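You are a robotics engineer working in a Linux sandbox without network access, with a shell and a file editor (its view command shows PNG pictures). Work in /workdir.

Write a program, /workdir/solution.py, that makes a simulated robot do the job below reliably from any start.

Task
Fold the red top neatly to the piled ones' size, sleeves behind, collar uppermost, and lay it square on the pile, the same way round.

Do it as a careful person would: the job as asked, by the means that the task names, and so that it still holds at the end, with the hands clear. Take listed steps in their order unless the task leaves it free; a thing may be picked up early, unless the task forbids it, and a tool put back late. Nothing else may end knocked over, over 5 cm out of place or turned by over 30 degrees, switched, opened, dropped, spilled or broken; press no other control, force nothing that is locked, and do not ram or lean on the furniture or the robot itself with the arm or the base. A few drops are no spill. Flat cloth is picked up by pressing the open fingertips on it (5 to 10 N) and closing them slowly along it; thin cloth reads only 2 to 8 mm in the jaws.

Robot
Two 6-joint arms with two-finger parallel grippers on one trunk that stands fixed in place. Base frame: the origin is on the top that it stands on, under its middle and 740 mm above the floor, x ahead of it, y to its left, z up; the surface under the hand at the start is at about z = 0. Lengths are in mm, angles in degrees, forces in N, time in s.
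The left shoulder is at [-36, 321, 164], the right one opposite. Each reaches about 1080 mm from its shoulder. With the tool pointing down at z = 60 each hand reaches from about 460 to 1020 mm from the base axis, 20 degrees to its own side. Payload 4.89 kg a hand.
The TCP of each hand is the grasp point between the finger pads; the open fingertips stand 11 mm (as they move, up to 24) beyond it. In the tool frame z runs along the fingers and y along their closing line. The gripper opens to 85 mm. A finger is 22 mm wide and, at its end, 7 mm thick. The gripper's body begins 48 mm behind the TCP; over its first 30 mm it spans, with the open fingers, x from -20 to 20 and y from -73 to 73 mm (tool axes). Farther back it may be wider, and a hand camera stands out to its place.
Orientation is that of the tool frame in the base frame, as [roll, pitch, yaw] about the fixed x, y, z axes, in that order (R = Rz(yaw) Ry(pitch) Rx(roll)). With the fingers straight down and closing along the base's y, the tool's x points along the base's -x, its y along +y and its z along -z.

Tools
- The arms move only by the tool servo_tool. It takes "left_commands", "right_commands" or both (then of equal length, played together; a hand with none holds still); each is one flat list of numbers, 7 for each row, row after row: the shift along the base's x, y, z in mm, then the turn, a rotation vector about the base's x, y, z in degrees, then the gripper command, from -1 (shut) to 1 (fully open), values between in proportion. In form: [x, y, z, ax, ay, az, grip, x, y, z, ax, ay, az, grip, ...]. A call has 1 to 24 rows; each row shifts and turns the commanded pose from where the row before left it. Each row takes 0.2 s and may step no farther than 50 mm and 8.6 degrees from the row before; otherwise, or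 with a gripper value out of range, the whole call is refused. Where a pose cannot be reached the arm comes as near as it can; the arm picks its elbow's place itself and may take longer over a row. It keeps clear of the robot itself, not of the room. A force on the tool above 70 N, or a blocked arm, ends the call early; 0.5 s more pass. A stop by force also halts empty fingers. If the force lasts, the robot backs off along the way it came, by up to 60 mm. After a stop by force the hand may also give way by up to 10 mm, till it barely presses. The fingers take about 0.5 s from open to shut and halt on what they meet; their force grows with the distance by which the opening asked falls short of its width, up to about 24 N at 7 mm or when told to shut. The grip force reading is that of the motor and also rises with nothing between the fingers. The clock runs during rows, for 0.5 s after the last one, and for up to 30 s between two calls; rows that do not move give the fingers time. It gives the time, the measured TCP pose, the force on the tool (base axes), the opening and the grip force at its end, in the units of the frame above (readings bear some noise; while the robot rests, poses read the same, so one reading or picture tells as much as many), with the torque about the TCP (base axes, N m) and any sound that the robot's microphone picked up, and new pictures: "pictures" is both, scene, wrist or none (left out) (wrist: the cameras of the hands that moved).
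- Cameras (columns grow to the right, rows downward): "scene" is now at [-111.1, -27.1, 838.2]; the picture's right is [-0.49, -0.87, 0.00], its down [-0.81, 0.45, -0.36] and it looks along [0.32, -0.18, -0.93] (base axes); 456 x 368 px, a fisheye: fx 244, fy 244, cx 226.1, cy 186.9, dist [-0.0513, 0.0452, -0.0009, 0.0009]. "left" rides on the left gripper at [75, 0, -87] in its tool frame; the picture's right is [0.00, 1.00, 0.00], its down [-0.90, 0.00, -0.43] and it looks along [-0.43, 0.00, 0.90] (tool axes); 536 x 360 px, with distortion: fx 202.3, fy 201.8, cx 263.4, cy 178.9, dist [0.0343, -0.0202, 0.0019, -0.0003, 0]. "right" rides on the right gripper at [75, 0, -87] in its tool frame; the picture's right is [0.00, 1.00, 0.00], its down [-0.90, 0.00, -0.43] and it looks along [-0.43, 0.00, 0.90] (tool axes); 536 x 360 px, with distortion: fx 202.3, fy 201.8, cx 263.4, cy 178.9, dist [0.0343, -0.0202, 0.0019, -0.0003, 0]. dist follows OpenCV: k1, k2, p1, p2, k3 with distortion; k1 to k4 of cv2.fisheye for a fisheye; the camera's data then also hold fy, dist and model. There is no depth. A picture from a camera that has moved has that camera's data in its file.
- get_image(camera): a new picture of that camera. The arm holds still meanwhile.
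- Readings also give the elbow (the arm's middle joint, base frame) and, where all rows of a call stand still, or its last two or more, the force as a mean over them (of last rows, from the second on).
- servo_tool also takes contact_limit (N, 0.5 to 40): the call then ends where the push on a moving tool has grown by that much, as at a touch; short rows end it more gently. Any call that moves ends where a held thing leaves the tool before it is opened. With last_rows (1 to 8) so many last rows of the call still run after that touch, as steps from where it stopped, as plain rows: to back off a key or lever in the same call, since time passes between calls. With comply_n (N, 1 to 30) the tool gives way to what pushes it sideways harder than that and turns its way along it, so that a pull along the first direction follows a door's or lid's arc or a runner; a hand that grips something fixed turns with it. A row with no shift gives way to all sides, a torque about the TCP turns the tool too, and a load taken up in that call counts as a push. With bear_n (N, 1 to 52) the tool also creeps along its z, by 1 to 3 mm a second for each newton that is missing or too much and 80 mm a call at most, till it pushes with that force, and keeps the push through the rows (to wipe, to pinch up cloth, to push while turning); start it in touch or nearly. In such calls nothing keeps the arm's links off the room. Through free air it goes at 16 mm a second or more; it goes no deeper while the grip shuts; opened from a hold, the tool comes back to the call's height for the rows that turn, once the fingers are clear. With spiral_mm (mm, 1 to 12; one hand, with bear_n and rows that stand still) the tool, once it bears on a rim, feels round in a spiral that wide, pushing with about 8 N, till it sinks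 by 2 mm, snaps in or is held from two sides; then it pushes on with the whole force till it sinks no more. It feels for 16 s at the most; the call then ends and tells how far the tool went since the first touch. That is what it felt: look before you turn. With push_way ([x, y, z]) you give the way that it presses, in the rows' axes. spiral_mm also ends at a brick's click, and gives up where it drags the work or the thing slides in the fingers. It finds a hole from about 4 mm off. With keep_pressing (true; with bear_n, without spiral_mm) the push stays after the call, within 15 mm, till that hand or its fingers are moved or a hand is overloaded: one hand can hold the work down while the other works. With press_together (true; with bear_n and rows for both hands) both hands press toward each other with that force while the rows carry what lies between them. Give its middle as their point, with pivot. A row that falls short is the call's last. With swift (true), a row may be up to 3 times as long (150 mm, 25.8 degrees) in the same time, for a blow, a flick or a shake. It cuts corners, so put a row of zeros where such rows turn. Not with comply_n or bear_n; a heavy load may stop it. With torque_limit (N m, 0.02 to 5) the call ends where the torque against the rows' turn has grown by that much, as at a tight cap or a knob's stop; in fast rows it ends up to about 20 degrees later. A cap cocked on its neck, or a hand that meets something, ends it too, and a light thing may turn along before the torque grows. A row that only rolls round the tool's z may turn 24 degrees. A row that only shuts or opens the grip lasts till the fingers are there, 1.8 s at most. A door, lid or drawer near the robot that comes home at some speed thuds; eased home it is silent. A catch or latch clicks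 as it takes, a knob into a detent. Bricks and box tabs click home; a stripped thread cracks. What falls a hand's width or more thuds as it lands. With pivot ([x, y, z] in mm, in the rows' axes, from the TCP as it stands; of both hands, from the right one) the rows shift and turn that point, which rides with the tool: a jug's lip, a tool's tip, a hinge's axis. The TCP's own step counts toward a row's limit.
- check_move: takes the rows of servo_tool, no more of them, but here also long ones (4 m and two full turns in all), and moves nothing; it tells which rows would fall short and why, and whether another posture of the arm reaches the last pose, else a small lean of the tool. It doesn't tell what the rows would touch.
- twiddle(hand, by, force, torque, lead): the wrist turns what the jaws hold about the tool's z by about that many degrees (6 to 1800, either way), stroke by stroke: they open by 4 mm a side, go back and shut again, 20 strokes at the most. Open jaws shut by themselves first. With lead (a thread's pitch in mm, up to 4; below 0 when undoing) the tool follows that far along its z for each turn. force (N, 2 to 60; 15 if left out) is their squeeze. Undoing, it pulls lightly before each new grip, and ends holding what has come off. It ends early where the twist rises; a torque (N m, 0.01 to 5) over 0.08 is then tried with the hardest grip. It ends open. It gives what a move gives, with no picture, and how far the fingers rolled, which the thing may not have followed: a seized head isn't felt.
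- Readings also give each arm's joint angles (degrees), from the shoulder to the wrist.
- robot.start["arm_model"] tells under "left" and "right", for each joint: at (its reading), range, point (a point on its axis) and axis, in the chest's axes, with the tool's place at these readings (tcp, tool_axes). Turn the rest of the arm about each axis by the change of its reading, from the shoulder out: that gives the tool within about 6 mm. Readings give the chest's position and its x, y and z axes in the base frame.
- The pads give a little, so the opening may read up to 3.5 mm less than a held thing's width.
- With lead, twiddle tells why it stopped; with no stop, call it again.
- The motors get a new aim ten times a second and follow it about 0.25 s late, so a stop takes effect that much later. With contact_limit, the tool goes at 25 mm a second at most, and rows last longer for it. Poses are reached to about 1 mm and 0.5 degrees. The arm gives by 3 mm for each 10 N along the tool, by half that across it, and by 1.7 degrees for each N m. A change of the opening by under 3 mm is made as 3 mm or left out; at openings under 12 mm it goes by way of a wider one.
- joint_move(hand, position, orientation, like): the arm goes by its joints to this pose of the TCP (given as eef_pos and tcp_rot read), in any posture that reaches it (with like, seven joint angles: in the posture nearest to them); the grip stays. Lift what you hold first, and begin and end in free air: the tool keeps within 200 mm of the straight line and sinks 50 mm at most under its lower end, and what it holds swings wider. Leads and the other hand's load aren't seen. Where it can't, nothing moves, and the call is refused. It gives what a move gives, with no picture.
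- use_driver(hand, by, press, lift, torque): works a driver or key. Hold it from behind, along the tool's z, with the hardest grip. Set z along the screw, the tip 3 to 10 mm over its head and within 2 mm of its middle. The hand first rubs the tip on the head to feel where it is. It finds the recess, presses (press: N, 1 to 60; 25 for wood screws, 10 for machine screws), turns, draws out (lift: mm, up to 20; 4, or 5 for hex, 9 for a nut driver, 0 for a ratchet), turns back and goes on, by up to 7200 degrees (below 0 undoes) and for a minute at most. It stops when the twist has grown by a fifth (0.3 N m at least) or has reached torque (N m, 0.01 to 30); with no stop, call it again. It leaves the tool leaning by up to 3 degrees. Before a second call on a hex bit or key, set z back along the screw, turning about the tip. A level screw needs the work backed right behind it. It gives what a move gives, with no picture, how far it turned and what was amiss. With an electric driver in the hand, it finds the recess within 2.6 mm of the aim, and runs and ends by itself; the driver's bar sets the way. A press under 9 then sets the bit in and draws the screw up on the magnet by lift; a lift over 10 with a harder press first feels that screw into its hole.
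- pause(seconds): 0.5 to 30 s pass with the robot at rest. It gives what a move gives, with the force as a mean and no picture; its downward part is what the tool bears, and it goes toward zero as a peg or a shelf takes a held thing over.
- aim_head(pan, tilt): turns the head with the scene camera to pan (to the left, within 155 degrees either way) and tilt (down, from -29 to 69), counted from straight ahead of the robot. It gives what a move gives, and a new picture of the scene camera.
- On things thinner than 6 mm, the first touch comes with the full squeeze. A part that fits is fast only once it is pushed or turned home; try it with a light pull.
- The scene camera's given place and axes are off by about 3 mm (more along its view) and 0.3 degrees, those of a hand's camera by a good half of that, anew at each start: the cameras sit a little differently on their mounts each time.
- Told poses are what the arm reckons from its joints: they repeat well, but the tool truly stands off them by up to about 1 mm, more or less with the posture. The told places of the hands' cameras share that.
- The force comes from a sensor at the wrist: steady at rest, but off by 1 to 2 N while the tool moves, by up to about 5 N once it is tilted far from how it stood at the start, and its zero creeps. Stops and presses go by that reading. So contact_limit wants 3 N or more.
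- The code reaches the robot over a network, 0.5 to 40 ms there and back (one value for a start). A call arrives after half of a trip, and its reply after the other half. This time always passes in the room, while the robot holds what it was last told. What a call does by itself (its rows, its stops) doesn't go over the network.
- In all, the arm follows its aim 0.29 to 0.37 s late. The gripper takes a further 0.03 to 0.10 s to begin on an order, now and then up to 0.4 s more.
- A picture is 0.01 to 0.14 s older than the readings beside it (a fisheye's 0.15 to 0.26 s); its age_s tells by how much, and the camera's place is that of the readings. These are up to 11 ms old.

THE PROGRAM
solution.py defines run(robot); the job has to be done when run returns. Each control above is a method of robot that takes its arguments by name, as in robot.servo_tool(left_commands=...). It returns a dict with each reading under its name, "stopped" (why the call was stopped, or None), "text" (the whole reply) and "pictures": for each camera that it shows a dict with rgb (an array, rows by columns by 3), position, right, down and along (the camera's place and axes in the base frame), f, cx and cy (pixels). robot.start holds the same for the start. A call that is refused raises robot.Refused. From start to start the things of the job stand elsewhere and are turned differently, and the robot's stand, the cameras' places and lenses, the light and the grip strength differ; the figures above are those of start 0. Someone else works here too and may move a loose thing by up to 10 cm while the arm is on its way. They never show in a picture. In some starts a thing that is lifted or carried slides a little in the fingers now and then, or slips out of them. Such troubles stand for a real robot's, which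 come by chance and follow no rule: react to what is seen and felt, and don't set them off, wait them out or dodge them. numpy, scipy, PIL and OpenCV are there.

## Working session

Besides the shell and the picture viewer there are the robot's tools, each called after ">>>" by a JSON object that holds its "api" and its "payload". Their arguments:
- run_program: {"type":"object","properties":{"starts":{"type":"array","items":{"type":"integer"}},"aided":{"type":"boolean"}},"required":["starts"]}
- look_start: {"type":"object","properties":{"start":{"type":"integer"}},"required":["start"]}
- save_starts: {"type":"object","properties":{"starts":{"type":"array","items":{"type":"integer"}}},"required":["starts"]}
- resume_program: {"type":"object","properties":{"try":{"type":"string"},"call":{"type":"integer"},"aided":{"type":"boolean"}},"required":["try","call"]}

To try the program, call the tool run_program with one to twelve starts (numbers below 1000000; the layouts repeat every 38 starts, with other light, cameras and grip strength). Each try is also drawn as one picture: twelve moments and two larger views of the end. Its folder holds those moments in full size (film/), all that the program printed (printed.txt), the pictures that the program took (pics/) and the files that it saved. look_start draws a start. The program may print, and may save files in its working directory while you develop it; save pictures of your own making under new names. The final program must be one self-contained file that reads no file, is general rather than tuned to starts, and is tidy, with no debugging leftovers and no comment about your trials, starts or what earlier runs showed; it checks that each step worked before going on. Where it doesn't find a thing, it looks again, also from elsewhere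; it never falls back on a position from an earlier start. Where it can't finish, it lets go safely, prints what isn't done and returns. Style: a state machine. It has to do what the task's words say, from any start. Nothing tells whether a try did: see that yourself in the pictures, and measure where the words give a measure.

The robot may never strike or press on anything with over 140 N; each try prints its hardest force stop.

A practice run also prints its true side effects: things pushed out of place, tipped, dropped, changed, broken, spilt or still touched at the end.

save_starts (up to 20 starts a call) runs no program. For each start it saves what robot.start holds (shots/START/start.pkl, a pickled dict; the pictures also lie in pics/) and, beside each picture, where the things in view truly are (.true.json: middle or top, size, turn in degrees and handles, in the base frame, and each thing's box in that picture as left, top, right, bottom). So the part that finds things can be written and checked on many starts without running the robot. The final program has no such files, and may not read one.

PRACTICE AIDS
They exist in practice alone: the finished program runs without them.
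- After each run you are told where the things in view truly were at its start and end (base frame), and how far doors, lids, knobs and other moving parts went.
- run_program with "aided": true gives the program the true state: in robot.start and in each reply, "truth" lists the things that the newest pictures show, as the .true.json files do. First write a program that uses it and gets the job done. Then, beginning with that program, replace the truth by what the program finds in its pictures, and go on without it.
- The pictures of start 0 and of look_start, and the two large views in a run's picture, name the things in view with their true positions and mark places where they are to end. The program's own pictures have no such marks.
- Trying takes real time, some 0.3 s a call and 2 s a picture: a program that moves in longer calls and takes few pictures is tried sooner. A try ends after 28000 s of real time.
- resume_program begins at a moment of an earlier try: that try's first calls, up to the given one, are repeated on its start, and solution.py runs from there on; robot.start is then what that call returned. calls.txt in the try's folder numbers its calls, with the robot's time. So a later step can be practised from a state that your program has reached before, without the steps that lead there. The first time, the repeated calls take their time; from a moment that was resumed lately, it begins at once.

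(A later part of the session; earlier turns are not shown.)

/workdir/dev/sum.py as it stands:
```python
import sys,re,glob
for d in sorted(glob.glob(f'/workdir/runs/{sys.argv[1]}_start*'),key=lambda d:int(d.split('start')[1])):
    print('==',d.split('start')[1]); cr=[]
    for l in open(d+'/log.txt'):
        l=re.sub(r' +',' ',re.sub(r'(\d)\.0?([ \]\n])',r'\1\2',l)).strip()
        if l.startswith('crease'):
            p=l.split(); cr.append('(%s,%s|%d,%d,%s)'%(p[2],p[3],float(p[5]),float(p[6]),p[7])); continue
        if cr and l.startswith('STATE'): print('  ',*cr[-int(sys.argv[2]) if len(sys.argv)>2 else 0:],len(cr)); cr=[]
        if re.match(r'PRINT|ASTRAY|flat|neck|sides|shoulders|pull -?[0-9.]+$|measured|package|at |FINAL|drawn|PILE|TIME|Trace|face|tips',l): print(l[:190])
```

```bash
cd /workdir; ls; ls src dev | head -100; wc -l src/*; python3 dev/sum.py 034
```

```text
dev
pics
runs
shots
solution.py
src
start0
dev:
build.py
cal.py
col.py
e1.py
e2.py
e3.py
e4.py
e5.py
e6.py
e7.py
ed.py
exp.py
fit.py
fit2.py
fit3.py
fit4.py
fl.py
geo.py
kin.py
l.py
lg.py
lib0.py
m0.png
m12.png
m24.png
m36.png
mo.py
mock.py
mock_more.py
mockall.sh
mont.py
nk.py
off.py
p1.py
pf.py
pl.py
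rooms.py
src_013
src_015
src_027
src_028
src_029
src_032
src_033
src_mid
st.py
st2.py
stand.py
sum.py
sv.py
t1.py
t10.py
t11.py
t12.py
t13.py
t14.py
t2.py
t3.py
t4.py
t5.py
t6.py
t7.py
t7b.py
t8.py
t9.py
tops.png
tops.py
tv.py
v.png
v2.png
var

src:
a_base.py
b_arms.py
c_see.py
d_job.py
z_dev.py
  455 src/a_base.py
  286 src/b_arms.py
  345 src/c_see.py
  715 src/d_job.py
   99 src/z_dev.py
 1900 total
== 2
measured [201 193] [2 2 1 6] fill 95.5
measured [194 189] [1 1 1 8] fill 93.8
flat [387 -16] -2.1 length 403 width 299
tips 9.4 -17 10.8 -22
face 181.5
neck [249 -20] true [247 -18] front True TRUE 1
flat [385 -30] -4 length 260 width 145
PRINT read_face: the top does not lie flat
flat [395 -2] -1.4 length 379 width 307
tips 14.4 -5 12.5 -12
face 58.8
neck [257 -8] true [251 -8] front False TRUE -1
   (71,65|315,-30,125) (43,53|275,-97,100) (25,18|235,-149,100) (2,-6|256,-201,100) 4
   (62,58|315,-30,125) (50,52|275,-98,100) (32,38|235,-150,100) (8,10|217,-201,100) (2,-2|211,-217,100) 5
sides [83 72 85 92 95 96 94 90 87 89 92 93 93 95 93 92 92] [ 95 103 107 103 101 101 100 98 96 94 91 89 88 89 92 94 98] true neck [399 -2]
shoulders 65 [357 358] hang 342.5
pull 0.7
pull 2.5
drawn 470 lower [159 -4] 1.9 hem 1 width 188.5
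measured [200 193] [1 3 2 7] fill 95.2
measured [194 189] [1 1 1 6] fill 94
measured [200 201] [10 1 3 3] fill 90
package 1 200.6 202.3 out 9.7 pile 195.4 189.6
at [-8 -2] []
measured [210 214] [1 6 3 3] fill 91.5
package -2.1 211.1 214.6 out 5.8 pile 195.4 189.6
FINAL [ 6 -2] astray [14 15] [] true neck [74 6]
PRINT Done.
== 7
measured [197 198] [6 1 1 2] fill 94.9
measured [189 194] [6 1 1 1] fill 94.1
flat [380 7] 0.7 length 381 width 309
tips 15.3 2 2.8 13
face 89
neck [242 2] true [242 6] front False TRUE -1
ASTRAY right 0 [507 33 1] [0 0]
PRINT take_cuff: a move was stopped: stopped in row 4 (right hand): the held thing left the tool; the commanded pose is now the measured one
flat [388 -16] -1.4 length 404 width 311
tips 8.6 12 10.6 8
face 174.7
neck [252 10] true [252 9] front True TRUE 1
flat [389 7] 1.1 length 412 width 292
tips 12.7 -6 2.5 -8
face 39.6
neck [252 -6] true [250 -5] front False TRUE -1
   (62,46|315,-30,125) (41,35|275,-98,100) (16,14|293,-150,100) (13,6|299,-182,100) (4,0|320,-204,100) (-1,-1|332,-208,100) 6
   (62,52|315,-30,125) (50,50|275,-98,100) (24,32|235,-150,100) (6,4|211,-198,100) (-2,-6|217,-211,100) 5
sides [ 92 96 99 101 101 99 96 95 93 92 92 92 94 95 95 92 98] [88 86 85 85 86 88 89 91 89 86 85 86 88 89 89 88 92] true neck [405 -0]
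shoulders 65 [356 364] hang 369
pull 1.1
pull 1.7
drawn 470 lower [126 9] 1.9 hem -5 width 183
measured [197 198] [6 2 2 2] fill 95
measured [191 193] [7 1 1 1] fill 93.6
measured [196 202] [1 1 5 4] fill 93.4
package -0.7 197 202.9 out 5.4 pile 194.4 192.4
at [ 2 -2] []
TIME UP
== 12
measured [200 194] [1 2 1 6] fill 95.1
measured [196 190] [1 2 0 7] fill 93.5
flat [388 15] 1.4 length 386 width 310
tips 12.4 26 2.6 49
face 53
neck [253 26] true [251 24] front False TRUE -1
   (73,55|315,-30,125) (56,47|275,-97,100) (28,17|235,-124,150) (7,-1|268,-178,150) (1,-3|292,-213,100) 5
   (48,18|315,-30,125) (4,-10|350,-99,100) (2,-12|350,-108,100) 3
sides [ 75 80 86 89 92 95 98 101 98 99 98 98 98 98 95 92 90] [91 91 91 91 89 88 88 86 86 85 85 86 89 88 88 86 89] true neck [401 2]
shoulders 65 [359 354] hang 341.5
pull 0.5
pull 1.9
drawn 470 lower [167 -12] 5.2 hem 8 width 183
measured [200 194] [1 2 1 6] fill 95.2
measured [193 191] [1 2 1 7] fill 93.3
measured [206 212] [20 3 6 17] fill 80.7
package -6.1 206.9 212.9 out 19.9 pile 193.5 191.5
at [-16 5] ['a part of it sticks out']
measured [210 213] [ 3 11 11 3] fill 87.3
package -0.5 211 213.8 out 11.2 pile 193.5 191.5
FINAL [ 2 -8] astray [10 19] [] true neck [73 15]
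PRINT Done.
== 14
measured [201 200] [7 3 0 2] fill 94.4
measured [191 193] [7 1 1 1] fill 93.3
flat [396 13] 1.8 length 407 width 311
tips 10.2 5 6.9 7
face 38.4
neck [261 5] true [260 6] front False TRUE -1
   (68,86|315,-30,125) (47,62|275,-97,100) (28,29|235,-149,100) (2,0|232,-201,100) 4
   (62,56|315,-30,125) (44,34|275,-98,100) (20,34|305,-150,100) (2,0|265,-201,100) 4
sides [ 90 96 99 101 102 104 102 102 102 101 99 101 102 102 110 107 113] [80 83 85 89 89 89 91 92 94 90 89 89 89 91 91 91 86] true neck [404 1]
shoulders 65 [373 354] hang 367.5
pull 0.9
pull 1.3
drawn 470 lower [142 15] -1.4 hem 9 width 181
measured [198 200] [6 0 0 2] fill 95.9
measured [190 193] [7 1 1 2] fill 93.5
measured [203 213] [1 2 5 5] fill 92.4
package 0.2 203.5 214.1 out 5.3 pile 194 191.4
at [-2 4] []
measured [203 212] [1 6 5 3] fill 92.5
package -1.9 203.5 212.7 out 6.4 pile 194 191.4
FINAL [ 1 -1] astray [ 6 12] [] true neck [91 11]
PRINT Done.
== 21
measured [197 192] [6 3 4 4] fill 90.2
measured [196 192] [2 2 7 1] fill 92.8
flat [400 1] -0.4 length 398 width 318
tips 12.1 18 13.2 15
face 44.7
neck [261 17] true [262 14] front False TRUE -1
   (60,16|315,-30,125) (22,2|350,-98,100) (10,-6|350,-144,100) (4,-8|350,-165,100) (2,-8|350,-173,100) 5
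   (63,40|315,-30,125) (20,11|350,-98,100) (9,0|350,-140,100) (-2,-8|350,-159,100) 4
sides [ 93 95 96 91 95 99 102 102 102 99 93 95 90 86 84 83 78] [ 86 89 94 97 100 101 101 101 100 97 97 97 94 94 93 91 89] true neck [405 -3]
shoulders 64 [372 375] hang 371.5
pull 1.2
pull 2.6
drawn 470 lower [128 0] 0 hem 70 width 0
measured [196 193] [5 3 4 4] fill 90.7
measured [197 192] [3 2 7 1] fill 92.5
measured [196 210] [7 3 3 8] fill 89.2
package 1.9 197.2 211.3 out 7.9 pile 197.8 193.4
at [-3 4] []
measured [207 212] [ 5 11 2 5] fill 86.9
package 3.3 208.4 212.7 out 11.2 pile 197.8 193.4
FINAL [6 3] astray [11 13] [] true neck [93 7]
PRINT Done.
== 36
measured [200 193] [6 2 1 1] fill 95.6
measured [190 193] [6 0 1 1] fill 94.1
flat [387 17] 2.1 length 401 width 315
tips 13.9 11 11.4 9
face 27.2
neck [249 10] true [247 10] front False TRUE -1
   (69,80|315,-30,125) (40,42|275,-97,100) (26,20|269,-149,100) (2,-4|287,-201,100) 4
   (54,30|315,-30,125) (28,16|350,-99,100) (8,8|350,-151,100) (0,4|350,-168,100) 4
sides [ 84 92 95 98 101 102 104 102 102 102 104 107 108 108 109 108 111] [82 83 86 88 89 91 91 91 91 89 89 89 89 89 89 88 89] true neck [403 0]
shoulders 65 [369 365] hang 359
pull 1
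pull 3.2
drawn 470 lower [140 -5] 1.4 hem -1 width 187
measured [200 195] [6 3 2 3] fill 94.3
measured [191 193] [7 1 1 1] fill 93.4
measured [197 210] [ 8 1 3 11] fill 88.6
package -1.8 198.1 211 out 10.6 pile 194.4 191.7
at [-5 10] []
measured [207 209] [ 4 13 6 2] fill 89
package 1.8 208.2 210.4 out 12.8 pile 194.4 191.7
FINAL [ 6 -1] astray [13 11] [] true neck [83 5]
PRINT Done.
```

```bash
cd /workdir; cat src/a_base.py src/b_arms.py
```

```text
"""Fold the red top and lay it on the pile.

The top is shaken out by hanging it from its cuffs and then from its hem, and laid
face down. Its sides and sleeves are folded in, its upper half is folded over the
lower, and it is carried to the pile by the fold. Lengths are in mm and angles in
degrees, in the base frame.
"""
import contextlib
import functools
import itertools
from dataclasses import dataclass, field, replace

import cv2
import numpy as np
from scipy import ndimage
from scipy.spatial.transform import Rotation

# The top, lying flat.
BODY_LENGTH, HEM_WIDTH, COLLAR_WIDTH = 415.0, 283.0, 100.0

LEFT, RIGHT = 'left', 'right'
HANDS = (LEFT, RIGHT)
SIDE = {LEFT: 1, RIGHT: -1}
OTHER = {LEFT: RIGHT, RIGHT: LEFT}


class Setback(Exception):
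    """A step did not work."""


class NoRoom(Setback):
    """A move was not begun because the arms have no room for it."""


class Miss(Setback):
    """A pinch caught no cloth."""


class Slip(Setback):
    """A hand lost the cloth."""


# ---------------------------------------------------------------- plane geometry

def toward(angle):
    return np.array([np.cos(np.radians(angle)), np.sin(np.radians(angle))])


def heading(vector):
    return float(np.degrees(np.arctan2(vector[1], vector[0])))


def wrap(angle, near=0.0, period=360.0):
    return (angle - near + period / 2) % period - period / 2 + near


def length(vector):
    return np.linalg.norm(vector, axis=-1)


def at(xy, z):
    return np.array([xy[0], xy[1], z], float)


@dataclass
class Frame:
    """Axes on the table: `along` the heading and `across` it, to the left."""
    origin: np.ndarray
    heading: float

    @property
    def axes(self):
        return np.array([toward(self.heading), toward(self.heading + 90)])

    def place(self, along, across=0.0):
        return self.origin + np.stack(np.broadcast_arrays(along, across), -1) @ self.axes

    def local(self, xy):
        return (np.asarray(xy)[..., :2] - self.origin) @ self.axes.T

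    def moved(self, along=0.0, across=0.0, turn=0.0):
        return Frame(self.place(along, across), self.heading + turn)


# ---------------------------------------------------------------- model of the robot

ARM_BASE = np.array([60.0, 420.0, 164.0])
SHOULDER_SWEEP, FREE_PAN = 218.0, 150.0
UPPER_ARM, FOREARM, WRIST_LINK, TOOL_LENGTH = 425.0, 392.0, 100.0, 242.0
RADIUS = dict(fingers=32, body=56, flange=52, camera=32, wrist=60, knuckle=60, forearm=55,
              elbow=75, upper=78, shoulder=88, base=92, pole=28, foot=45)
ARM_RADIUS = dict(RADIUS, fingers=29, body=53, camera=27, knuckle=63, upper=94, shoulder=100)  # arm to arm
TRUNK = dict(pole=((0, 0, 100), (-160, 0, 800)), foot=((-45, 0, 60), (45, 0, 60)))
HAND_PARTS = ('fingers', 'body', 'flange', 'camera', 'wrist', 'knuckle')
SELF_PAIRS = (list(itertools.product(HAND_PARTS, ('upper', 'shoulder', 'base')))
              + list(itertools.product(('fingers', 'body', 'camera'), ('forearm',)))
              + list(itertools.product(HAND_PARTS + ('forearm', 'elbow', 'upper'), ('pole',)))
              + list(itertools.product(HAND_PARTS, ('foot',))))
ARM_PAIRS = (list(itertools.product(HAND_PARTS + ('forearm', 'elbow'), repeat=2))
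             + list(itertools.product(HAND_PARTS + ('forearm',), ('upper', 'shoulder', 'base')))
             + list(itertools.product(('upper', 'shoulder'), HAND_PARTS + ('forearm',))))


def finger_reach(width):
    """How far the fingertips stand beyond the TCP at this opening."""
    return np.sqrt(57.5 ** 2 - (width / 2 - 5) ** 2) - 33.2


def tool_turn(yaw, leans):
    """Fingers down and closing across `yaw`, the wrist then tipped toward each lean."""
    leans = np.atleast_2d(leans)
    tip = Rotation.from_rotvec(np.c_[-leans[:, 1], leans[:, 0], 0 * leans[:, 0]], degrees=True)
    return tip.as_matrix() @ Rotation.from_euler('yz', [180, yaw], degrees=True).as_matrix()


def tcp_for(point, turns, width, standoff=0.0):
    """The TCP that puts the lowest corner of the fingertips at the height of `point`."""
    tcp = point - turns[..., 2] * (finger_reach(width) + standoff)
    tcp[..., 2] += 11 * abs(turns[..., 2, 0]) + (width / 2 + 3) * abs(turns[..., 2, 1])
    return tcp


def dot(a, b):
    return a[0] * b[0] + a[1] * b[1] + a[2] * b[2]


def link_distance(one, two):
    u, v, w = one[1] - one[0], two[1] - two[0], one[0] - two[0]
    uu, uv, vv, uw, vw = dot(u, u), dot(u, v), dot(v, v), dot(u, w), dot(v, w)
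    s = np.clip((uv * vw - vv * uw) / np.maximum(uu * vv - uv * uv, 1), 0, 1)
    t = np.clip((uv * s + vw) / vv, 0, 1)
    s = np.clip((uv * t - uw) / uu, 0, 1)
    gap = w + s * u - t * v
    return np.sqrt(dot(gap, gap))


def posture(hand, tcps, turns):
    """Joint angles, room left in the joints (mm) and link segments for many tool poses."""
    mirror = np.array([[1], [SIDE[hand]], [1]], np.float32)
    tcp, x, z = (v.T.astype(np.float32) * mirror for v in (tcps, turns[:, :, 0], turns[:, :, 2]))
    base, up = ARM_BASE.astype(np.float32)[:, None], np.float32([[0], [0], [1]])
    wrist = tcp - TOOL_LENGTH * z
    radius = np.hypot(*(wrist - base)[:2])
    pan = -np.arctan2(wrist[1] - base[1], wrist[0] - base[0]) - np.arcsin(134 / np.maximum(radius, 134))
    ahead = np.array([np.cos(pan), -np.sin(pan), 0 * pan])
    outward = np.array([np.sin(pan), np.cos(pan), 0 * pan])
    link = np.cross(z, outward, axis=0)
    sine = np.sqrt(dot(link, link))
    link = link / (sine + 1e-6)
    knuckle = wrist - WRIST_LINK * link
    far, high = dot(knuckle - base, ahead), knuckle[2] - base[2]
    span = np.hypot(far, high)
    bend = np.arccos(np.clip((span ** 2 - UPPER_ARM ** 2 - FOREARM ** 2) / (2 * UPPER_ARM * FOREARM), -1, 1))
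    lift = np.arctan2(far, high) - np.arctan2(FOREARM * np.sin(bend), UPPER_ARM + FOREARM * np.cos(bend))
    elbow = base + UPPER_ARM * (np.sin(lift) * ahead + np.cos(lift) * up)
    joints = np.degrees([pan, lift, bend, np.arctan2(link[2], dot(link, ahead)) + lift + bend,
                         np.arctan2(sine, dot(z, outward)),
                         np.arctan2(dot(np.cross(link, x, axis=0), z), -dot(link, x))])
    joints[3] = wrap(joints[3], 103)
    room = np.min([radius - 160, UPPER_ARM + FOREARM - 5 - span, 3 * (160 - joints[2]),
                   3 * (joints[1] + 90), 3 * (165 - abs(joints[3] - 103)),
                   3 * (78 - abs(joints[4] - 90)), 3 * (174 - abs(joints[5]))], 0)
    camera, shoulder, hub = tcp + 75 * x, base - 138 * outward, base + 0 * tcp
    links = dict(fingers=(tcp + 15 * z, tcp - 50 * z), body=(tcp - 60 * z, tcp - 130 * z),
                 flange=(tcp - 170 * z, wrist), camera=(camera - 87 * z, camera - 95 * z),
                 wrist=(wrist, knuckle), knuckle=(knuckle, knuckle + 127 * outward),
                 forearm=(knuckle + 127 * outward, elbow - 7 * outward),
                 elbow=(elbow - 138 * outward, elbow - 7 * outward),
                 upper=(shoulder, elbow - 138 * outward), shoulder=(hub, shoulder),
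                 base=(hub, hub * (1 - up)))
    return joints, room, {name: np.array(ends) * mirror for name, ends in links.items()}


def clearance(one, two, pairs, radius=RADIUS, enough=40.0):
    """The least gap between the given pairs of links; gaps wider than `enough` are not told apart."""
    boxes = [{name: (ends.min((0, 2)), ends.max((0, 2))) for name, ends in links.items()} for links in (one, two)]
    gap = np.full(one['wrist'].shape[-1], enough)
    for a, b in pairs:
        apart = np.maximum(boxes[0][a][0] - boxes[1][b][1], boxes[1][b][0] - boxes[0][a][1])
        if length(np.maximum(apart, 0)) < radius[a] + radius[b] + enough:
            gap = np.minimum(gap, link_distance(one[a], two[b]) - radius[a] - radius[b])
    return gap


# ---------------------------------------------------------------- the room

@dataclass
class Edge:
    """An edge of the table; `normal` points off it."""
    normal: np.ndarray
    offset: float
    walled: bool = False

    def inside(self, xy):
        return self.offset - np.asarray(xy) @ self.normal


@dataclass
class Pile:
    """The top of the pile; the frame's heading runs from the fold to the collar."""
    frame: Frame
    length: float
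    width: float
    height: float

    def distance(self, xy):
        beyond = abs(self.frame.local(xy)) - [self.length / 2, self.width / 2]
        return length(np.maximum(beyond, 0)) + np.minimum(beyond.max(-1), 0)


@dataclass
class Room:
    edges: list = field(default_factory=list)
    pile: Pile = None
    pan_limit: dict = field(default_factory=lambda: dict.fromkeys(HANDS, FREE_PAN))

    def on_table(self, xy):
        return np.min([edge.inside(xy) for edge in self.edges], 0)

    def off_robot(self, xy):
        xy = np.asarray(xy)
        foot = np.hypot(xy[..., 0] - np.clip(xy[..., 0], -45, 45), xy[..., 1]) - RADIUS['foot']
        return np.minimum(foot, np.hypot(xy[..., 0] - ARM_BASE[0], abs(xy[..., 1]) - ARM_BASE[1]) - 85)

    def free(self, xy):
        """Distance from a place on the table to whatever bounds the work space."""
        return np.min([self.on_table(xy), self.off_robot(xy), self.pile.distance(xy), 400 - abs(xy[..., 1])], 0)

    def gap(self, hand, joints, links, fingertips=()):
        gaps = [4 * (self.pan_limit[hand] - joints[0])]
        if self.pile is not None:
            gaps += [2 * np.maximum(self.pile.distance(tip) - 14, tip[:, 2] - self.pile.height + 5) for tip in fingertips]
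        for name, radius in (('body', 28), ('flange', 48), ('camera', 26), ('wrist', 58), ('knuckle', 58)):
            for end in links[name]:
                gap = end[2] - radius
                if self.pile is not None:
                    beside = np.maximum(self.pile.distance(end[:2].T), 0)
                    gap = np.minimum(gap, np.hypot(beside, np.maximum(end[2] - self.pile.height, 0)) - radius)
                gaps.append(gap)
        for edge in self.edges:
            if edge.walled:
                gaps += [edge.inside(links[name][1][:2].T) + 25 - RADIUS[name]
                         for name in HAND_PARTS + ('elbow', 'upper')]
        return np.min(gaps, 0)


# ---------------------------------------------------------------- motion planning

LEVEL, FREE, ANY = 'level', 'free', 'any'
LEAN_GRID = np.array([(7.5 * i + 3.75 * (j % 2), 6.5 * j) for i in range(-12, 13) for j in range(-13, 14)])
LEAN_GRID = LEAN_GRID[length(LEAN_GRID) < 84]


@dataclass
class Way:
    """A waypoint of the fingertips. The planner picks the wrist's lean: with the closing
    line LEVEL, moderately FREE, or ANY, and near the `liked` one; a vector fixes it. With a
    standoff the fingers point at the place from that far away. No rows: a point passed on the way.
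    In a pinch the hand moves by `slide` as it shuts."""
    point: np.ndarray
    yaw: float
    lean: object = FREE
    width: float = 0.0
    speed: float = 48.0
    rows: int = 1
    standoff: float = 0.0
    liked: object = None
    slide: object = (0.0, 0.0)

    def pose(self):
        turn = tool_turn(self.yaw, self.lean)[0]
        return tcp_for(self.point, turn, self.width, self.standoff), turn

    def raised(self, height, **changes):
        return replace(self, point=self.point + [0, 0, height], **changes)

    def leans(self):
        if not isinstance(self.lean, str):
            return np.atleast_2d(self.lean).astype(float)
        if self.lean == LEVEL:
            return np.arange(-60, 66, 5)[:, None] * toward(self.yaw)
        return LEAN_GRID if self.lean == ANY else LEAN_GRID[length(LEAN_GRID) < 62]


def refine(tracks, spacing=90.0, turn=30.0):
    """Add waypoints, in step for both hands, so that none lies far from the one before."""
    fine = {hand: [ways[0]] for hand, ways in tracks.items()}
    for i in range(1, len(next(iter(tracks.values())))):
        legs = {hand: ways[i - 1:i + 1] for hand, ways in tracks.items()}
        parts = int(np.ceil(max(max(length(b.point - a.point) / spacing, abs(b.yaw - a.yaw) / turn, 1)
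                                for a, b in legs.values())))
        for hand, (a, b) in legs.items():
            lean = ANY if any(isinstance(w.lean, str) and w.lean == ANY for w in (a, b)) else FREE
            fine[hand] += [Way(a.point + (b.point - a.point) * f, a.yaw + (b.yaw - a.yaw) * f, lean,
                               b.width, b.speed, 0)
                           for f in np.arange(1, parts) / parts] + [b]
    return fine


def tightness(gap):
    return (np.maximum(22 - gap, 0) / 8) ** 2 + 30 * np.maximum(4 - gap, 0) ** 0.5


class Track:
    """All the leans that one hand may take along its waypoints, and what each costs."""

    def __init__(self, room, hand, ways):
        self.hand, self.ways = hand, ways
        leans = [way.leans() for way in ways]
        turns = [tool_turn(way.yaw, lean) for way, lean in zip(ways, leans)]
        tcps = np.concatenate([tcp_for(way.point, turn, way.width, way.standoff)
                               for way, turn in zip(ways, turns)])
        stage = np.repeat(np.arange(len(ways)), [len(lean) for lean in leans])
        strain = np.concatenate([length(lean) / 40 if way.liked is None else length(lean - way.liked) / 14
                                 for way, lean in zip(ways, leans)])
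        leans, turns = np.concatenate(leans), np.concatenate(turns)
        joints, slack, links = posture(hand, tcps, turns)
        trunk = {name: np.float32(ends)[:, :, None] for name, ends in TRUNK.items()}
        widths = np.array([way.width for way in ways], float)[stage, None]
        fingertips = [tcps + finger_reach(widths) * turns[..., 2] + sign * (widths / 2 + 4) * turns[..., 1]
                      for sign in (1, -1)]
        room_gap = room.gap(hand, joints, links, fingertips)
        gap = np.min([slack, room_gap, clearance(links, {**links, **trunk}, SELF_PAIRS)], 0)
        best = np.array([gap[stage == i].max() for i in range(len(ways))])
        keep = gap >= np.minimum(best[stage] - 20, 0)
        self.stage, self.leans, self.gap, self.joints = stage[keep], leans[keep], gap[keep], joints.T[keep]
        self.links, self.room_gap = {name: ends[..., keep] for name, ends in links.items()}, room_gap[keep]
        self.cost = strain[keep] ** 2 + 2 * turns[keep, 2, 1] ** 2 + tightness(self.gap)
        self.groups = [np.flatnonzero(self.stage == i) for i in range(len(ways))]

    def steps(self):
        return [self.step_cost(a, b) for a, b in zip(self.groups, self.groups[1:])]

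    def step_cost(self, a, b):
        tip = ((self.leans[a, None] - self.leans[b]) ** 2).sum(-1)
        jump = abs(self.joints[a, None, 3::2] - self.joints[b, 3::2]).max(-1)
        return tip / 200 + np.maximum(jump - 60, 0) ** 2 / 20

    def solve(self, rival=None):
        """The cheapest choice of leans, given the other arm's links at each waypoint."""
        cost, gap = self.cost, self.gap
        if rival is not None:
            stage = np.minimum(self.stage, rival['wrist'].shape[-1] - 1)
            apart = clearance(self.links, {name: ends[..., stage] for name, ends in rival.items()}, ARM_PAIRS, ARM_RADIUS)
< truncated lines 346-448 >
...ough.argmin()
                found.append((rough[i], cramp[i], Frame(self.GRID[i], angle)))
                rough = np.where(length(self.GRID - self.GRID[i]) < 35, np.inf, rough)
        rated = [(cramp + sum(plan_tracks(self.room, {hand: [way] for hand, way in pose.items()}, flips=(0, 180)).cost
                              for pose in poses(frame)), frame)
                 for _, cramp, frame in sorted(found, key=lambda option: option[0])[:tries]]
        cost, frame = min(rated, key=lambda option: option[0])
        return frame, cost


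# ---------------------------------------------------------------- moving the hands

OPEN, FAST = 85.0, 120.0
TRAVEL_HEIGHT, HOVER = 115.0, 26.0
HOLDS = 0.6  # a wider opening of shut fingers means that they hold cloth


def way_of(tcp, turn, width):
    """The waypoint that stands for a tool pose."""
    back = -turn[:, 2]
    lean = np.degrees(np.arccos(np.clip(back[2], -1, 1))) * toward(heading(back))
    upright = tool_turn(0, lean)[0].T @ turn
    return Way(tcp - tcp_for(np.zeros(3), turn, width), -heading(upright[:, 0]), lean, width)


def blend(ways, times, time):
    """The tool pose and opening at a moment of a planned path."""
    point, yaw, lean, width = (np.array([np.interp(time, times, column) for column in np.atleast_2d(values.T)])
                               for values in (np.array([getattr(way, name) for way in ways], float)
                                              for name in ('point', 'yaw', 'lean', 'width')))
    return (*Way(point, yaw[0], lean, width[0]).pose(), width[0])


def step_between(one, two):
    return np.r_[two[0] - one[0], Rotation.from_matrix(two[1] @ one[1].T).as_rotvec(degrees=True)]


def rows_needed(step, speed):
    return max(length(step[:3]) / speed, length(step[3:]) / (8.4 * max(1, speed / 48)))


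def sample(paths):
    """Rows of servo_tool along the planned paths of one or both hands."""
    lead = next(iter(paths.values()))
    poses = {hand: [way.pose() for way in ways] for hand, ways in paths.items()}
    times = np.cumsum([0] + [max(rows_needed(step_between(*p[i - 1:i + 1]), lead[i].speed) + 1e-6
                                 for p in poses.values()) for i in range(1, len(lead))])
    stops = [0] + [i for i in range(1, len(lead)) if lead[i].rows or i == len(lead) - 1]
    rows = {hand: [] for hand in paths}
    for start, end in zip(stops, stops[1:]):
        for count in itertools.count(max(lead[end].rows, int(np.ceil(times[end] - times[start] - 0.15)), 1)):
            part = {}
            for hand, ways in paths.items():
                marks = [blend(ways, times, t) for t in np.linspace(times[start], times[end], count + 1)]
                part[hand] = [np.r_[step_between(a, b), b[2] / 42.5 - 1] for a, b in zip(marks, marks[1:])]
            if all(rows_needed(row[:6], 146) <= 1 for new in part.values() for row in new):
                break
        for hand in paths:
            rows[hand] += part[hand]
    return rows


class Arms:
    """Plans and plays moves, and keeps the commanded poses and the newest readings."""

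    def __init__(self, robot, room):
        self.robot, self.room = robot, room
        self.reading, self.pictures = robot.start, {}
        self.here, self.holding = {}, set()
        for hand in HANDS:
            self.settle(hand, min(self.opening(hand), OPEN))

    def opening(self, hand):
        return self.reading[hand + '_width']

    def tension(self, way):
        """The pull between the hands, the left one lying that way from the right."""
        return np.subtract(self.reading['right_wrist_force'], self.reading['left_wrist_force'])[:2] @ way / 2

    def measured(self, hand):
        return (np.array(self.reading[hand + '_eef_pos'], float),
                Rotation.from_euler('xyz', self.reading[hand + '_tcp_rot'], degrees=True).as_matrix())

    def settle(self, hand, width):
        """Go on from where the hand really is."""
        way = way_of(*self.measured(hand), width)
        self.here[hand] = replace(way, yaw=wrap(way.yaw, self.here.get(hand, way).yaw))

    def links(self, hand):
        tcp, turn = self.here[hand].pose()
        return posture(hand, tcp[None], turn[None])[2]

    def plan_on(self, tracks):
        """Plan from where the hands are."""
        idle = [self.links(hand) for hand in HANDS if hand not in tracks]
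        return plan_tracks(self.room, refine({hand: [self.here[hand], *ways] for hand, ways in tracks.items()}), *idle)

    def play(self, paths, pictures=None):
        """Move through waypoints with fixed leans. Tells why the move was stopped, if it was."""
        self.holding -= {hand for hand, ways in paths.items() if ways[-1].width}
        rows = sample({hand: [self.here[hand], *ways] for hand, ways in paths.items()})
        count = len(next(iter(rows.values())))
        for first in range(0, count, 24):
            call = {hand + '_commands': np.ravel(part[first:first + 24]).tolist() for hand, part in rows.items()}
            if any(rows_needed(row[:6], 48) > 1.01 for part in rows.values() for row in part[first:first + 24]):
                call['swift'] = True
            if pictures and first + 24 >= count:
                call['pictures'] = pictures
            try:
                self.reading = self.robot.servo_tool(**call)
            except self.robot.Refused as refusal:
                for hand in paths:
                    self.settle(hand, self.here[hand].width)
                return str(refusal)
            self.pictures = self.reading.get('pictures') or {}
            if self.reading['stopped']:
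                break
        stopped = self.reading['stopped']
        for hand, ways in paths.items():
            self.here[hand] = replace(ways[-1], rows=1, liked=None, slide=(0, 0))
            astray = length(self.measured(hand)[0] - ways[-1].pose()[0])
            if self.reading['stopped'] or astray > 15:
                note('ASTRAY', hand, round(astray), ways[-1].point, ways[-1].lean)  #D
                self.settle(hand, ways[-1].width)
                stopped = stopped or 'the arm fell short'
        if any(self.opening(hand) < HOLDS for hand in self.holding):
            self.holding = {hand for hand in self.holding if self.opening(hand) >= HOLDS}
            raise Slip('the cloth slipped out of the fingers')
        return stopped

    def run(self, paths, pictures=None):
        stopped = self.play(paths, pictures)
        if stopped:
            raise Setback(f'a move was stopped: {stopped}')

    def follow(self, plan, pictures=None):
        explain(self, plan)  #D
        if plan.gap < -14:
            raise NoRoom('there is no room for a move')
        self.run({hand: ways[1:] for hand, ways in plan.ways.items()}, pictures)

    def carry(self, tracks, pictures=None):
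        self.follow(self.plan_on(tracks), pictures)

    def routes(self, hand, goal, detour):
        """Ways to a goal through free air: up, across and down, turning either way round."""
        start = self.here[hand]
        rise, arrive = (way.raised(max(TRAVEL_HEIGHT - way.point[2], 0), lean=ANY, width=goal.width,
                                   speed=FAST, rows=0, liked=None) for way in (start, goal))
        arrive = arrive if arrive.point[2] > goal.point[2] else replace(arrive, lean=goal.lean)
        near = wrap(goal.yaw, start.yaw)
        for yaw in (near, near - np.copysign(360, near - start.yaw)):
            middle = (rise.point + arrive.point) / 2 if detour is None else detour * [1, SIDE[hand], 1]
            yield [replace(rise, width=start.width),
                   Way(middle, (start.yaw + yaw) / 2, ANY, goal.width, FAST, 0),
                   replace(arrive, yaw=yaw), replace(goal, yaw=yaw, speed=FAST if goal.point[2] > 80 else 50, rows=1)]

    def route(self, goals):
        best = None
        for detour in (None, np.array([480.0, 260.0, 330.0])):
            tracks = {}
            for hand, goal in goals.items():
                options = []
                for ways in self.routes(hand, goal, detour):
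                    plan = plan_tracks(self.room, refine({hand: [self.here[hand], *ways]}))
                    options.append((plan.cost, ways))
                    if plan.gap > 0:
                        break
                tracks[hand] = min(options, key=lambda option: option[0])[1]
            plan = self.plan_on(tracks)
            best = plan if best is None or plan.cost < best.cost else best
            if best.sound:
                break
        return best

    def travel_alone(self, hand, goal, pictures=None):
        """The robot keeps clear of itself, so a tight route is worth a try if it spares the room."""
        plan = self.route({hand: goal})
        explain(self, plan)  #D
        if plan.room_gap < -14 or plan.gap < -60 or self.play({hand: plan.ways[hand][1:]}, pictures):
            raise NoRoom(f'the {hand} hand finds no way')

    def travel(self, goals, pictures=None):
        """Bring empty hands to their goals, one after the other if they would meet."""
        order = list(goals)
        if len(goals) > 1:
            plan = self.route(goals)
            if plan.gap > 4 and not self.play({hand: ways[1:] for hand, ways in plan.ways.items()}, pictures):
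                return
            order.sort(key=lambda hand: self.route({hand: goals[hand]}).cost)
            with contextlib.suppress(NoRoom):
                self.travel_alone(order[0], goals[order[0]])
                del order[0]
        for hand in reversed(order):
            self.travel_alone(hand, goals[hand], pictures)

    def rest(self, hand):
        return Way(np.array([450.0, 470.0 * SIDE[hand], 330.0]), 0.0, (0.0, 0.0), self.here[hand].width)

    def resting_links(self, hand):
        tcp, turn = self.rest(hand).pose()
        return posture(hand, tcp[None], turn[None])[2]

    def park(self, hands=HANDS, pictures=None):
        goals = {hand: self.rest(hand) for hand in hands if length(self.here[hand].point - self.rest(hand).point) > 10}
        if goals:
            self.travel(goals, pictures)
        else:
            self.pictures = {}

    def retreat(self, hand):
        """Bring an empty hand to rest; by its joints if it is boxed in."""
        try:
            self.park([hand])
        except NoRoom:
            tcp, turn = self.rest(hand).pose()
            with contextlib.suppress(self.robot.Refused):
                self.reading, self.pictures = self.robot.joint_move(
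                    hand=hand, position=tcp.tolist(),
                    orientation=Rotation.from_matrix(turn).as_euler('xyz', degrees=True).tolist(),
                    like=np.insert(posture(hand, tcp[None], turn[None])[0][:, 0], 2, 0).tolist()), {}
            self.settle(hand, self.here[hand].width)

    def view(self, hand, point, distance, yaw):
        """A pose from which the hand's camera has a point in the middle of its free view."""
        goals = [Way(point + at((77 - distance / 6) * toward(way), 0), way, FREE, OPEN, standoff=distance - 100)
                 for way in (yaw, yaw + 180)]
        plan = min((plan_tracks(self.room, {hand: [goal]}, self.links(OTHER[hand])) for goal in goals),
                   key=lambda plan: plan.cost)
        return way_of(*plan.ways[hand][0].pose(), OPEN)

    def pinch(self, approaches):
        """Come down on the cloth with open fingertips and shut them; an approach is a planned pose above a grip and the grip."""
        grips = {hand: grip for hand, (_, grip) in approaches.items()}
        idle = {hand: self.rest(hand) for hand in HANDS if hand not in grips and hand not in self.holding}
        self.travel({**idle, **{hand: above for hand, (above, _) in approaches.items()}})
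        sliding = any(np.any(way.slide) for way in grips.values())
        stages = ((0, 1), (0, 1), (0.5, 1), (1, 0.5), (1, 0)) if sliding else ((0, 1), (0, 1), (0, 1), (0, 0))
        paths = {}
        for hand, way in grips.items():
            self.here[hand] = replace(self.here[hand], yaw=way.yaw)
            paths[hand] = [Way(way.point + moved * at(way.slide, 0), way.yaw, way.lean, share * way.width)
                           for moved, share in stages]
        self.run(paths)
        if min(self.opening(hand) for hand in grips) < HOLDS:
            self.release(grips)
            raise Miss('a pinch caught no cloth')
        self.holding |= set(grips)

    def pinch_for(self, options, flips=(0, 180)):
        """Pinch at the start of the best of several sets of tracks, given with an extra cost; gives its plan."""
        rated = []
        for tracks, extra in options:
            idle = [self.links(hand) if hand in self.holding else self.resting_links(hand)
                    for hand in HANDS if hand not in tracks]
            tracks = {hand: [ways[0].raised(TRAVEL_HEIGHT, lean=FREE), ways[0].raised(HOVER), *ways]
                      for hand, ways in tracks.items()}
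            plan = plan_tracks(self.room, refine(tracks), *idle, flips=flips)
            rated.append((plan.cost + extra, plan))
            if plan.gap > 4 and not idle:
                break
        note('   plans', [('+'.join(p.ways), round(c), round(p.gap)) for c, p in rated])  #D
        for _, plan in sorted((option for option in rated if option[1].gap > -14), key=lambda option: option[0])[:3]:
            with contextlib.suppress(NoRoom):
                self.pinch(plan.part(1, 3).ways)
                return plan.part(2, None)
        explain(self, min(rated, key=lambda option: option[0])[1])  #D
        raise NoRoom('the cloth lies out of reach')

    def pinch_any(self, options, flips=(0, 180, 25, -25)):
        """Pinch at the best of (hand, grip, extra cost); tells which hand did."""
        hand, = self.pinch_for((({hand: [grip]}, extra) for hand, grip, extra in options), flips).ways
        return hand

    def release(self, hands, width=30.0, steps=((0, 30), (0, 80)), way=(0, 0)):
        """Open a little and draw the fingers out by steps of so far along `way` and so far up."""
        tracks = {}
        for hand in hands:
            opened = replace(self.here[hand], width=width, speed=48, liked=np.array(self.here[hand].lean))
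            tracks[hand] = [opened.raised(0.5), opened.raised(0.5)] + [
                replace(opened, point=opened.point + at(far * np.array(way), high), lean=ANY, rows=0, speed=25 + high / 2)
                for far, high in steps]
            tracks[hand][-1].liked = None
        if self.play({hand: ways[1:] for hand, ways in self.plan_on(tracks).ways.items()}):
            for hand in hands:
                self.retreat(hand)

    def look(self, camera):
        if camera not in self.pictures:
            self.pictures = {**self.pictures, **self.robot.get_image(camera=camera)['pictures']}
        return self.pictures[camera]

    def aim_head(self, pan, tilt):
        self.pictures = self.robot.aim_head(pan=pan, tilt=tilt)['pictures']
```

```bash
cd /workdir; sed -n 340,455p src/a_base.py; cat src/z_dev.py
```

```text
    def solve(self, rival=None):
        """The cheapest choice of leans, given the other arm's links at each waypoint."""
        cost, gap = self.cost, self.gap
        if rival is not None:
            stage = np.minimum(self.stage, rival['wrist'].shape[-1] - 1)
            apart = clearance(self.links, {name: ends[..., stage] for name, ends in rival.items()}, ARM_PAIRS, ARM_RADIUS)
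            cost, gap = cost + tightness(apart), np.minimum(gap, apart)
        total, back = cost[self.groups[0]], []
        for step, group in zip(self.steps, self.groups[1:]):
            through = total[:, None] + step
            back.append(through.argmin(0))
            total = through.min(0) + cost[group]
        choice = [total.argmin()]
        for pointers in reversed(back):
            choice.append(pointers[choice[-1]])
        picks = np.array([group[i] for group, i in zip(self.groups, reversed(choice))])
        wraps = len(picks) > 1 and abs(np.diff(self.joints[picks], axis=0)).max() > 120
        ahead = picks if isinstance(self.ways[0].lean, str) or len(picks) == 1 else picks[1:]
        return Plan({self.hand: [replace(way, lean=self.leans[i]) for way, i in zip(self.ways, picks)]},
                    total.min(), -99.0 if wraps else gap[ahead].min(), self.room_gap[ahead].min(),
                    {name: ends[..., picks] for name, ends in self.links.items()})


@dataclass
class Plan:
    """Waypoints with their leans chosen; the least gap to anything, and to the room alone."""
    ways: dict
    cost: float
    gap: float
    room_gap: float
    links: dict = None

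    @property
    def sound(self):
        return self.gap > -4

    def part(self, first, last):
        return replace(self, ways={hand: ways[first:last] for hand, ways in self.ways.items()})

    def to_first_stop(self):
        ways = next(iter(self.ways.values()))
        return self.part(0, 2 + [way.rows > 0 for way in ways[1:]].index(True))


def plan_together(left, right):
    """Let two tracks give way to each other in turn."""
    best = None
    for first, second in ((left, right), (right, left)):
        two = second.solve(first.solve().links)
        one = first.solve(two.links)
        two = second.solve(one.links)
        plan = Plan({**one.ways, **two.ways}, one.cost + two.cost, min(one.gap, two.gap),
                    min(one.room_gap, two.room_gap))
        if best is None or plan.cost < best.cost:
            best = plan
        if best.gap > 10:
            break
    return best


def flipped(ways, turn):
    return [replace(way, yaw=way.yaw + turn) for way in ways]


def plan_tracks(room, tracks, rival=None, flips=(0,)):
    """Plan the tracks of one or both hands; `flips` are the turns of the grip to try."""
    options = {hand: [Track(room, hand, flipped(ways, turn)) for turn in flips] for hand, ways in tracks.items()}
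    if len(options) == 1:
        return min((track.solve(rival) for track in next(iter(options.values()))), key=lambda plan: plan.cost)
    alone = {track: track.solve().cost for hand in HANDS for track in options[hand]}
    best = None
    for pair in sorted(itertools.product(options[LEFT], options[RIGHT]), key=lambda p: alone[p[0]] + alone[p[1]]):
        if best is None or alone[pair[0]] + alone[pair[1]] < 0.8 * best.cost:
            plan = plan_together(*pair)
            best = plan if best is None or plan.cost < best.cost else best
    return best


class Places:
    """Chooses where on the table a step is done."""

    GRID = np.mgrid[40:860:20, -440:480:20].reshape(2, -1).T.astype(float)

    def __init__(self, room):
        self.room = room
        cells = np.mgrid[0:881:40, -480:481:40]
        leans = np.array([size * toward(way) for size in (15, 35, 55) for way in range(0, 360, 45)])
        self.effort = {}
        for hand in HANDS:
            track = Track(room, hand, [Way(at(xy, 0), -90 * SIDE[hand], leans) for xy in cells.reshape(2, -1).T])
            self.effort[hand] = np.reshape([track.cost[group].min() for group in track.groups], cells.shape[1:])

    def reach(self, hand, xy):
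        """Roughly how hard it is for a hand to work at places on the table."""
        return ndimage.map_coordinates(np.minimum(self.effort[hand], 200), ((xy + [0, 480]) / 40).T, order=1, cval=200)

    def choose(self, needs, headings, poses, bias=None, tries=5):
        """The best frame and its cost. `needs` lists (along, across, room wanted, weight);
        `poses(frame)` lists the key poses of the hands there."""
        needs, found = np.array(needs, float), []
        for angle in headings:
            origin = Frame(np.zeros(2), angle)
            free = self.room.free(self.GRID[:, None] + origin.place(needs[:, 0], needs[:, 1]))
            cramp = (needs[:, 3] * (np.maximum(needs[:, 2] - free, 0) / 10) ** 2).max(1)
            cramp = cramp + (0 if bias is None else bias(self.GRID, angle))
            rough = cramp + sum(self.reach(hand, self.GRID + way.point[:2]) / (1 + way.point[2] / 100)
                                for pose in poses(origin) for hand, way in pose.items())
            for _ in range(2):
                i = rough.argmin()
                found.append((rough[i], cramp[i], Frame(self.GRID[i], angle)))
                rough = np.where(length(self.GRID - self.GRID[i]) < 35, np.inf, rough)
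        rated = [(cramp + sum(plan_tracks(self.room, {hand: [way] for hand, way in pose.items()}, flips=(0, 180)).cost
                              for pose in poses(frame)), frame)
                 for _, cramp, frame in sorted(found, key=lambda option: option[0])[:tries]]
        cost, frame = min(rated, key=lambda option: option[0])
        return frame, cost


# ================= dev only
import os, re, time, builtins, traceback, json
np.set_printoptions(precision=0, suppress=True, linewidth=250)
_log = open('log.txt', 'a')
_T = dict(t=0.0, real=time.time(), n=0, truth=None, snap=0)
def note(*a):
    builtins.print(*[re.sub(r'np\.float\d+|array', '', ('%.1f' % x if isinstance(x, (float, np.floating)) else str(x))) for x in a], file=_log, flush=True)
def print(*a): note('PRINT', *a); builtins.print(*a)
def _variant():
    m = re.search(r'(\d+)_start(\d+)', os.getcwd())
    if not m: return 0
    os.makedirs('/workdir/dev/var', exist_ok=True)
    return VARIANTS.get(int(m.group(2)), int(m.group(2)))
VARIANTS = {}
def snap(name, sheet, points=None):
    im = np.clip(sheet.rgb, 0, 255).astype(np.uint8)[:, :, ::-1].copy(); im[~sheet.seen] //= 2
    for p in (points if points is not None else []):
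        a, c = sheet.frame.local(np.asarray(p)); cv2.circle(im, (int((c - sheet.across[0]) / sheet.step), int((a - sheet.along[0]) / sheet.step)), 3, (0, 255, 255), -1)
    _T['snap'] += 1
    base = 's%02d_%s' % (_T['snap'], name)
    cv2.imwrite(base + '.png', im[::-1, ::-1])
    np.savez_compressed(base + '.npz', tint=sheet.tint.astype(np.float16), rgb=sheet.rgb.astype(np.float16), seen=sheet.seen, on_table=sheet.on_table, along=sheet.along, across=sheet.across, frame=np.r_[sheet.frame.origin, sheet.frame.heading], truth=json.dumps(_T['truth']))
def explain(arms, plan):
    if plan.gap > 5: return
    worst = (99,)
    L = {}
    for h in HANDS:
        ways = plan.ways.get(h, [arms.here[h]]); P = [w.pose() for w in ways]
        L[h] = posture(h, np.array([p[0] for p in P]), np.array([p[1] for p in P]))
    for h, ways in plan.ways.items():
        j, slack, links = L[h]; trunk = {n: np.float32(e)[:, :, None] for n, e in TRUNK.items()}
        G = {'joint': slack, 'room': arms.room.gap(h, j, links)}
        G.update({a + '-' + b: clearance(links, {**links, **trunk}, [(a, b)]) for a, b in SELF_PAIRS})
        G.update({a + '/' + b: clearance(links, L[OTHER[h]][2], [(a, b)], ARM_RADIUS) for a, b in ARM_PAIRS})
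        for k, g in G.items():
            i = g.argmin()
            if g[i] < worst[0]: worst = (float(g[i]), k, h, int(i), len(g), ways[i].point, ways[i].lean, j[:, i])
    note('  plan', round(plan.cost), round(plan.gap), *worst)
def true_front(body):
    t = _T['truth']
    if not t: return 0
    c = np.array(t['own_corners']); d = body.axes[0]; e = (c[3] - c[2])[:2]
    return float(np.sign(d[0] * e[1] - d[1] * e[0]))
class TimeUp(Exception): pass
LIMIT = 380
VARIANT = -1
class _Proxy:
    def __init__(s, r): s.r = r; s.start = r.start; s.Refused = getattr(r, 'Refused', Exception)
    def __getattr__(s, name):
        def call(**k):
            if _T['t'] > LIMIT: raise TimeUp()
            r = getattr(s.r, name)(**k); _T['n'] += 1; _T['t'] = r.get('time_s', _T['t'])
            if 'left_eef_pos' in r:
                ex = [l for l in r['text'].split('\n') if l and not re.match(r'(time_s|left_|right_|chest|head|(left|right) joints)', l)]
                ex = [l for l in ex if l != _T.get('ex')]
                for l in ex:
                    if 'hardest' in l: _T['ex'] = l
                rows = len(k.get('left_commands') or k.get('right_commands') or []) // 7
                note('#%d %s%d t=%.1f r=%d' % (_T['n'], name[:5], rows, r['time_s'], time.time() - _T['real']), *['%s w%.1f f%s' % (np.array(r[h + '_eef_pos']), r[h + '_width'], np.array(r[h + '_wrist_force'])) for h in HANDS], *ex)
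            for t in r.get('truth') or []:
                if 'own_corners' in t:
                    _T['truth'] = t; note('      T', *[np.array(c) for c in t['own_corners']], 'neck', np.array(t['neck']), t['lies_open'])
            return r
        return call
import pickle
def keep(job, state):
    def plain(v):
        if isinstance(v, (Frame, Edge, Pile, Room, Way)): return (type(v).__name__, {k: plain(x) for k, x in v.__dict__.items()}, 0, 0, 0)
        if isinstance(v, dict): return {k: plain(x) for k, x in v.items()}
        if isinstance(v, list): return [plain(x) for x in v]
        return v
    d = {k: v for k, v in job.__dict__.items() if k not in ('arms', 'view', 'places')}
    pickle.dump(plain([d, job.arms.here, job.arms.holding, state.__name__]), open('job_%06.1f_%s.pkl' % (_T['t'], state.__name__), 'wb'))
def load(job, path, poses=True):
    def rich(v):
        if isinstance(v, tuple) and len(v) == 5 and isinstance(v[0], str): return globals()[v[0]](**rich(v[1]))
        if isinstance(v, dict): return {k: rich(x) for k, x in v.items()}
        if isinstance(v, list): return [rich(x) for x in v]
        return v
    import glob
    d, here, job.arms.holding, name = rich(pickle.load(open(sorted(glob.glob('/workdir/runs/' + path))[-1], 'rb')))
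    if poses: job.arms.here = here
    job.__dict__.update(d); job.arms.room = job.room; job.places = Places(job.room)
    return getattr(job, name)
def shots(job, name, frame, height, size=130):
    sheet = job.close_view(frame, (-size, size), (-size - 1, size + 1), 2.3 * size, 1.0, height); snap(name, sheet); return sheet
def run(robot):
    global VARIANT
    VARIANT = _variant()
    try:
        job = Job(_Proxy(robot))
        if robot.start['time_s'] > 5:
            _T['t'] = robot.start['time_s']; globals()['LIMIT'] = 1e9
            exec(open('/workdir/dev/exp.py').read(), globals()); experiment(job)
        else: job.run()
    except TimeUp: note('TIME UP')
    except Exception: note(traceback.format_exc()); builtins.print('EXC')
```

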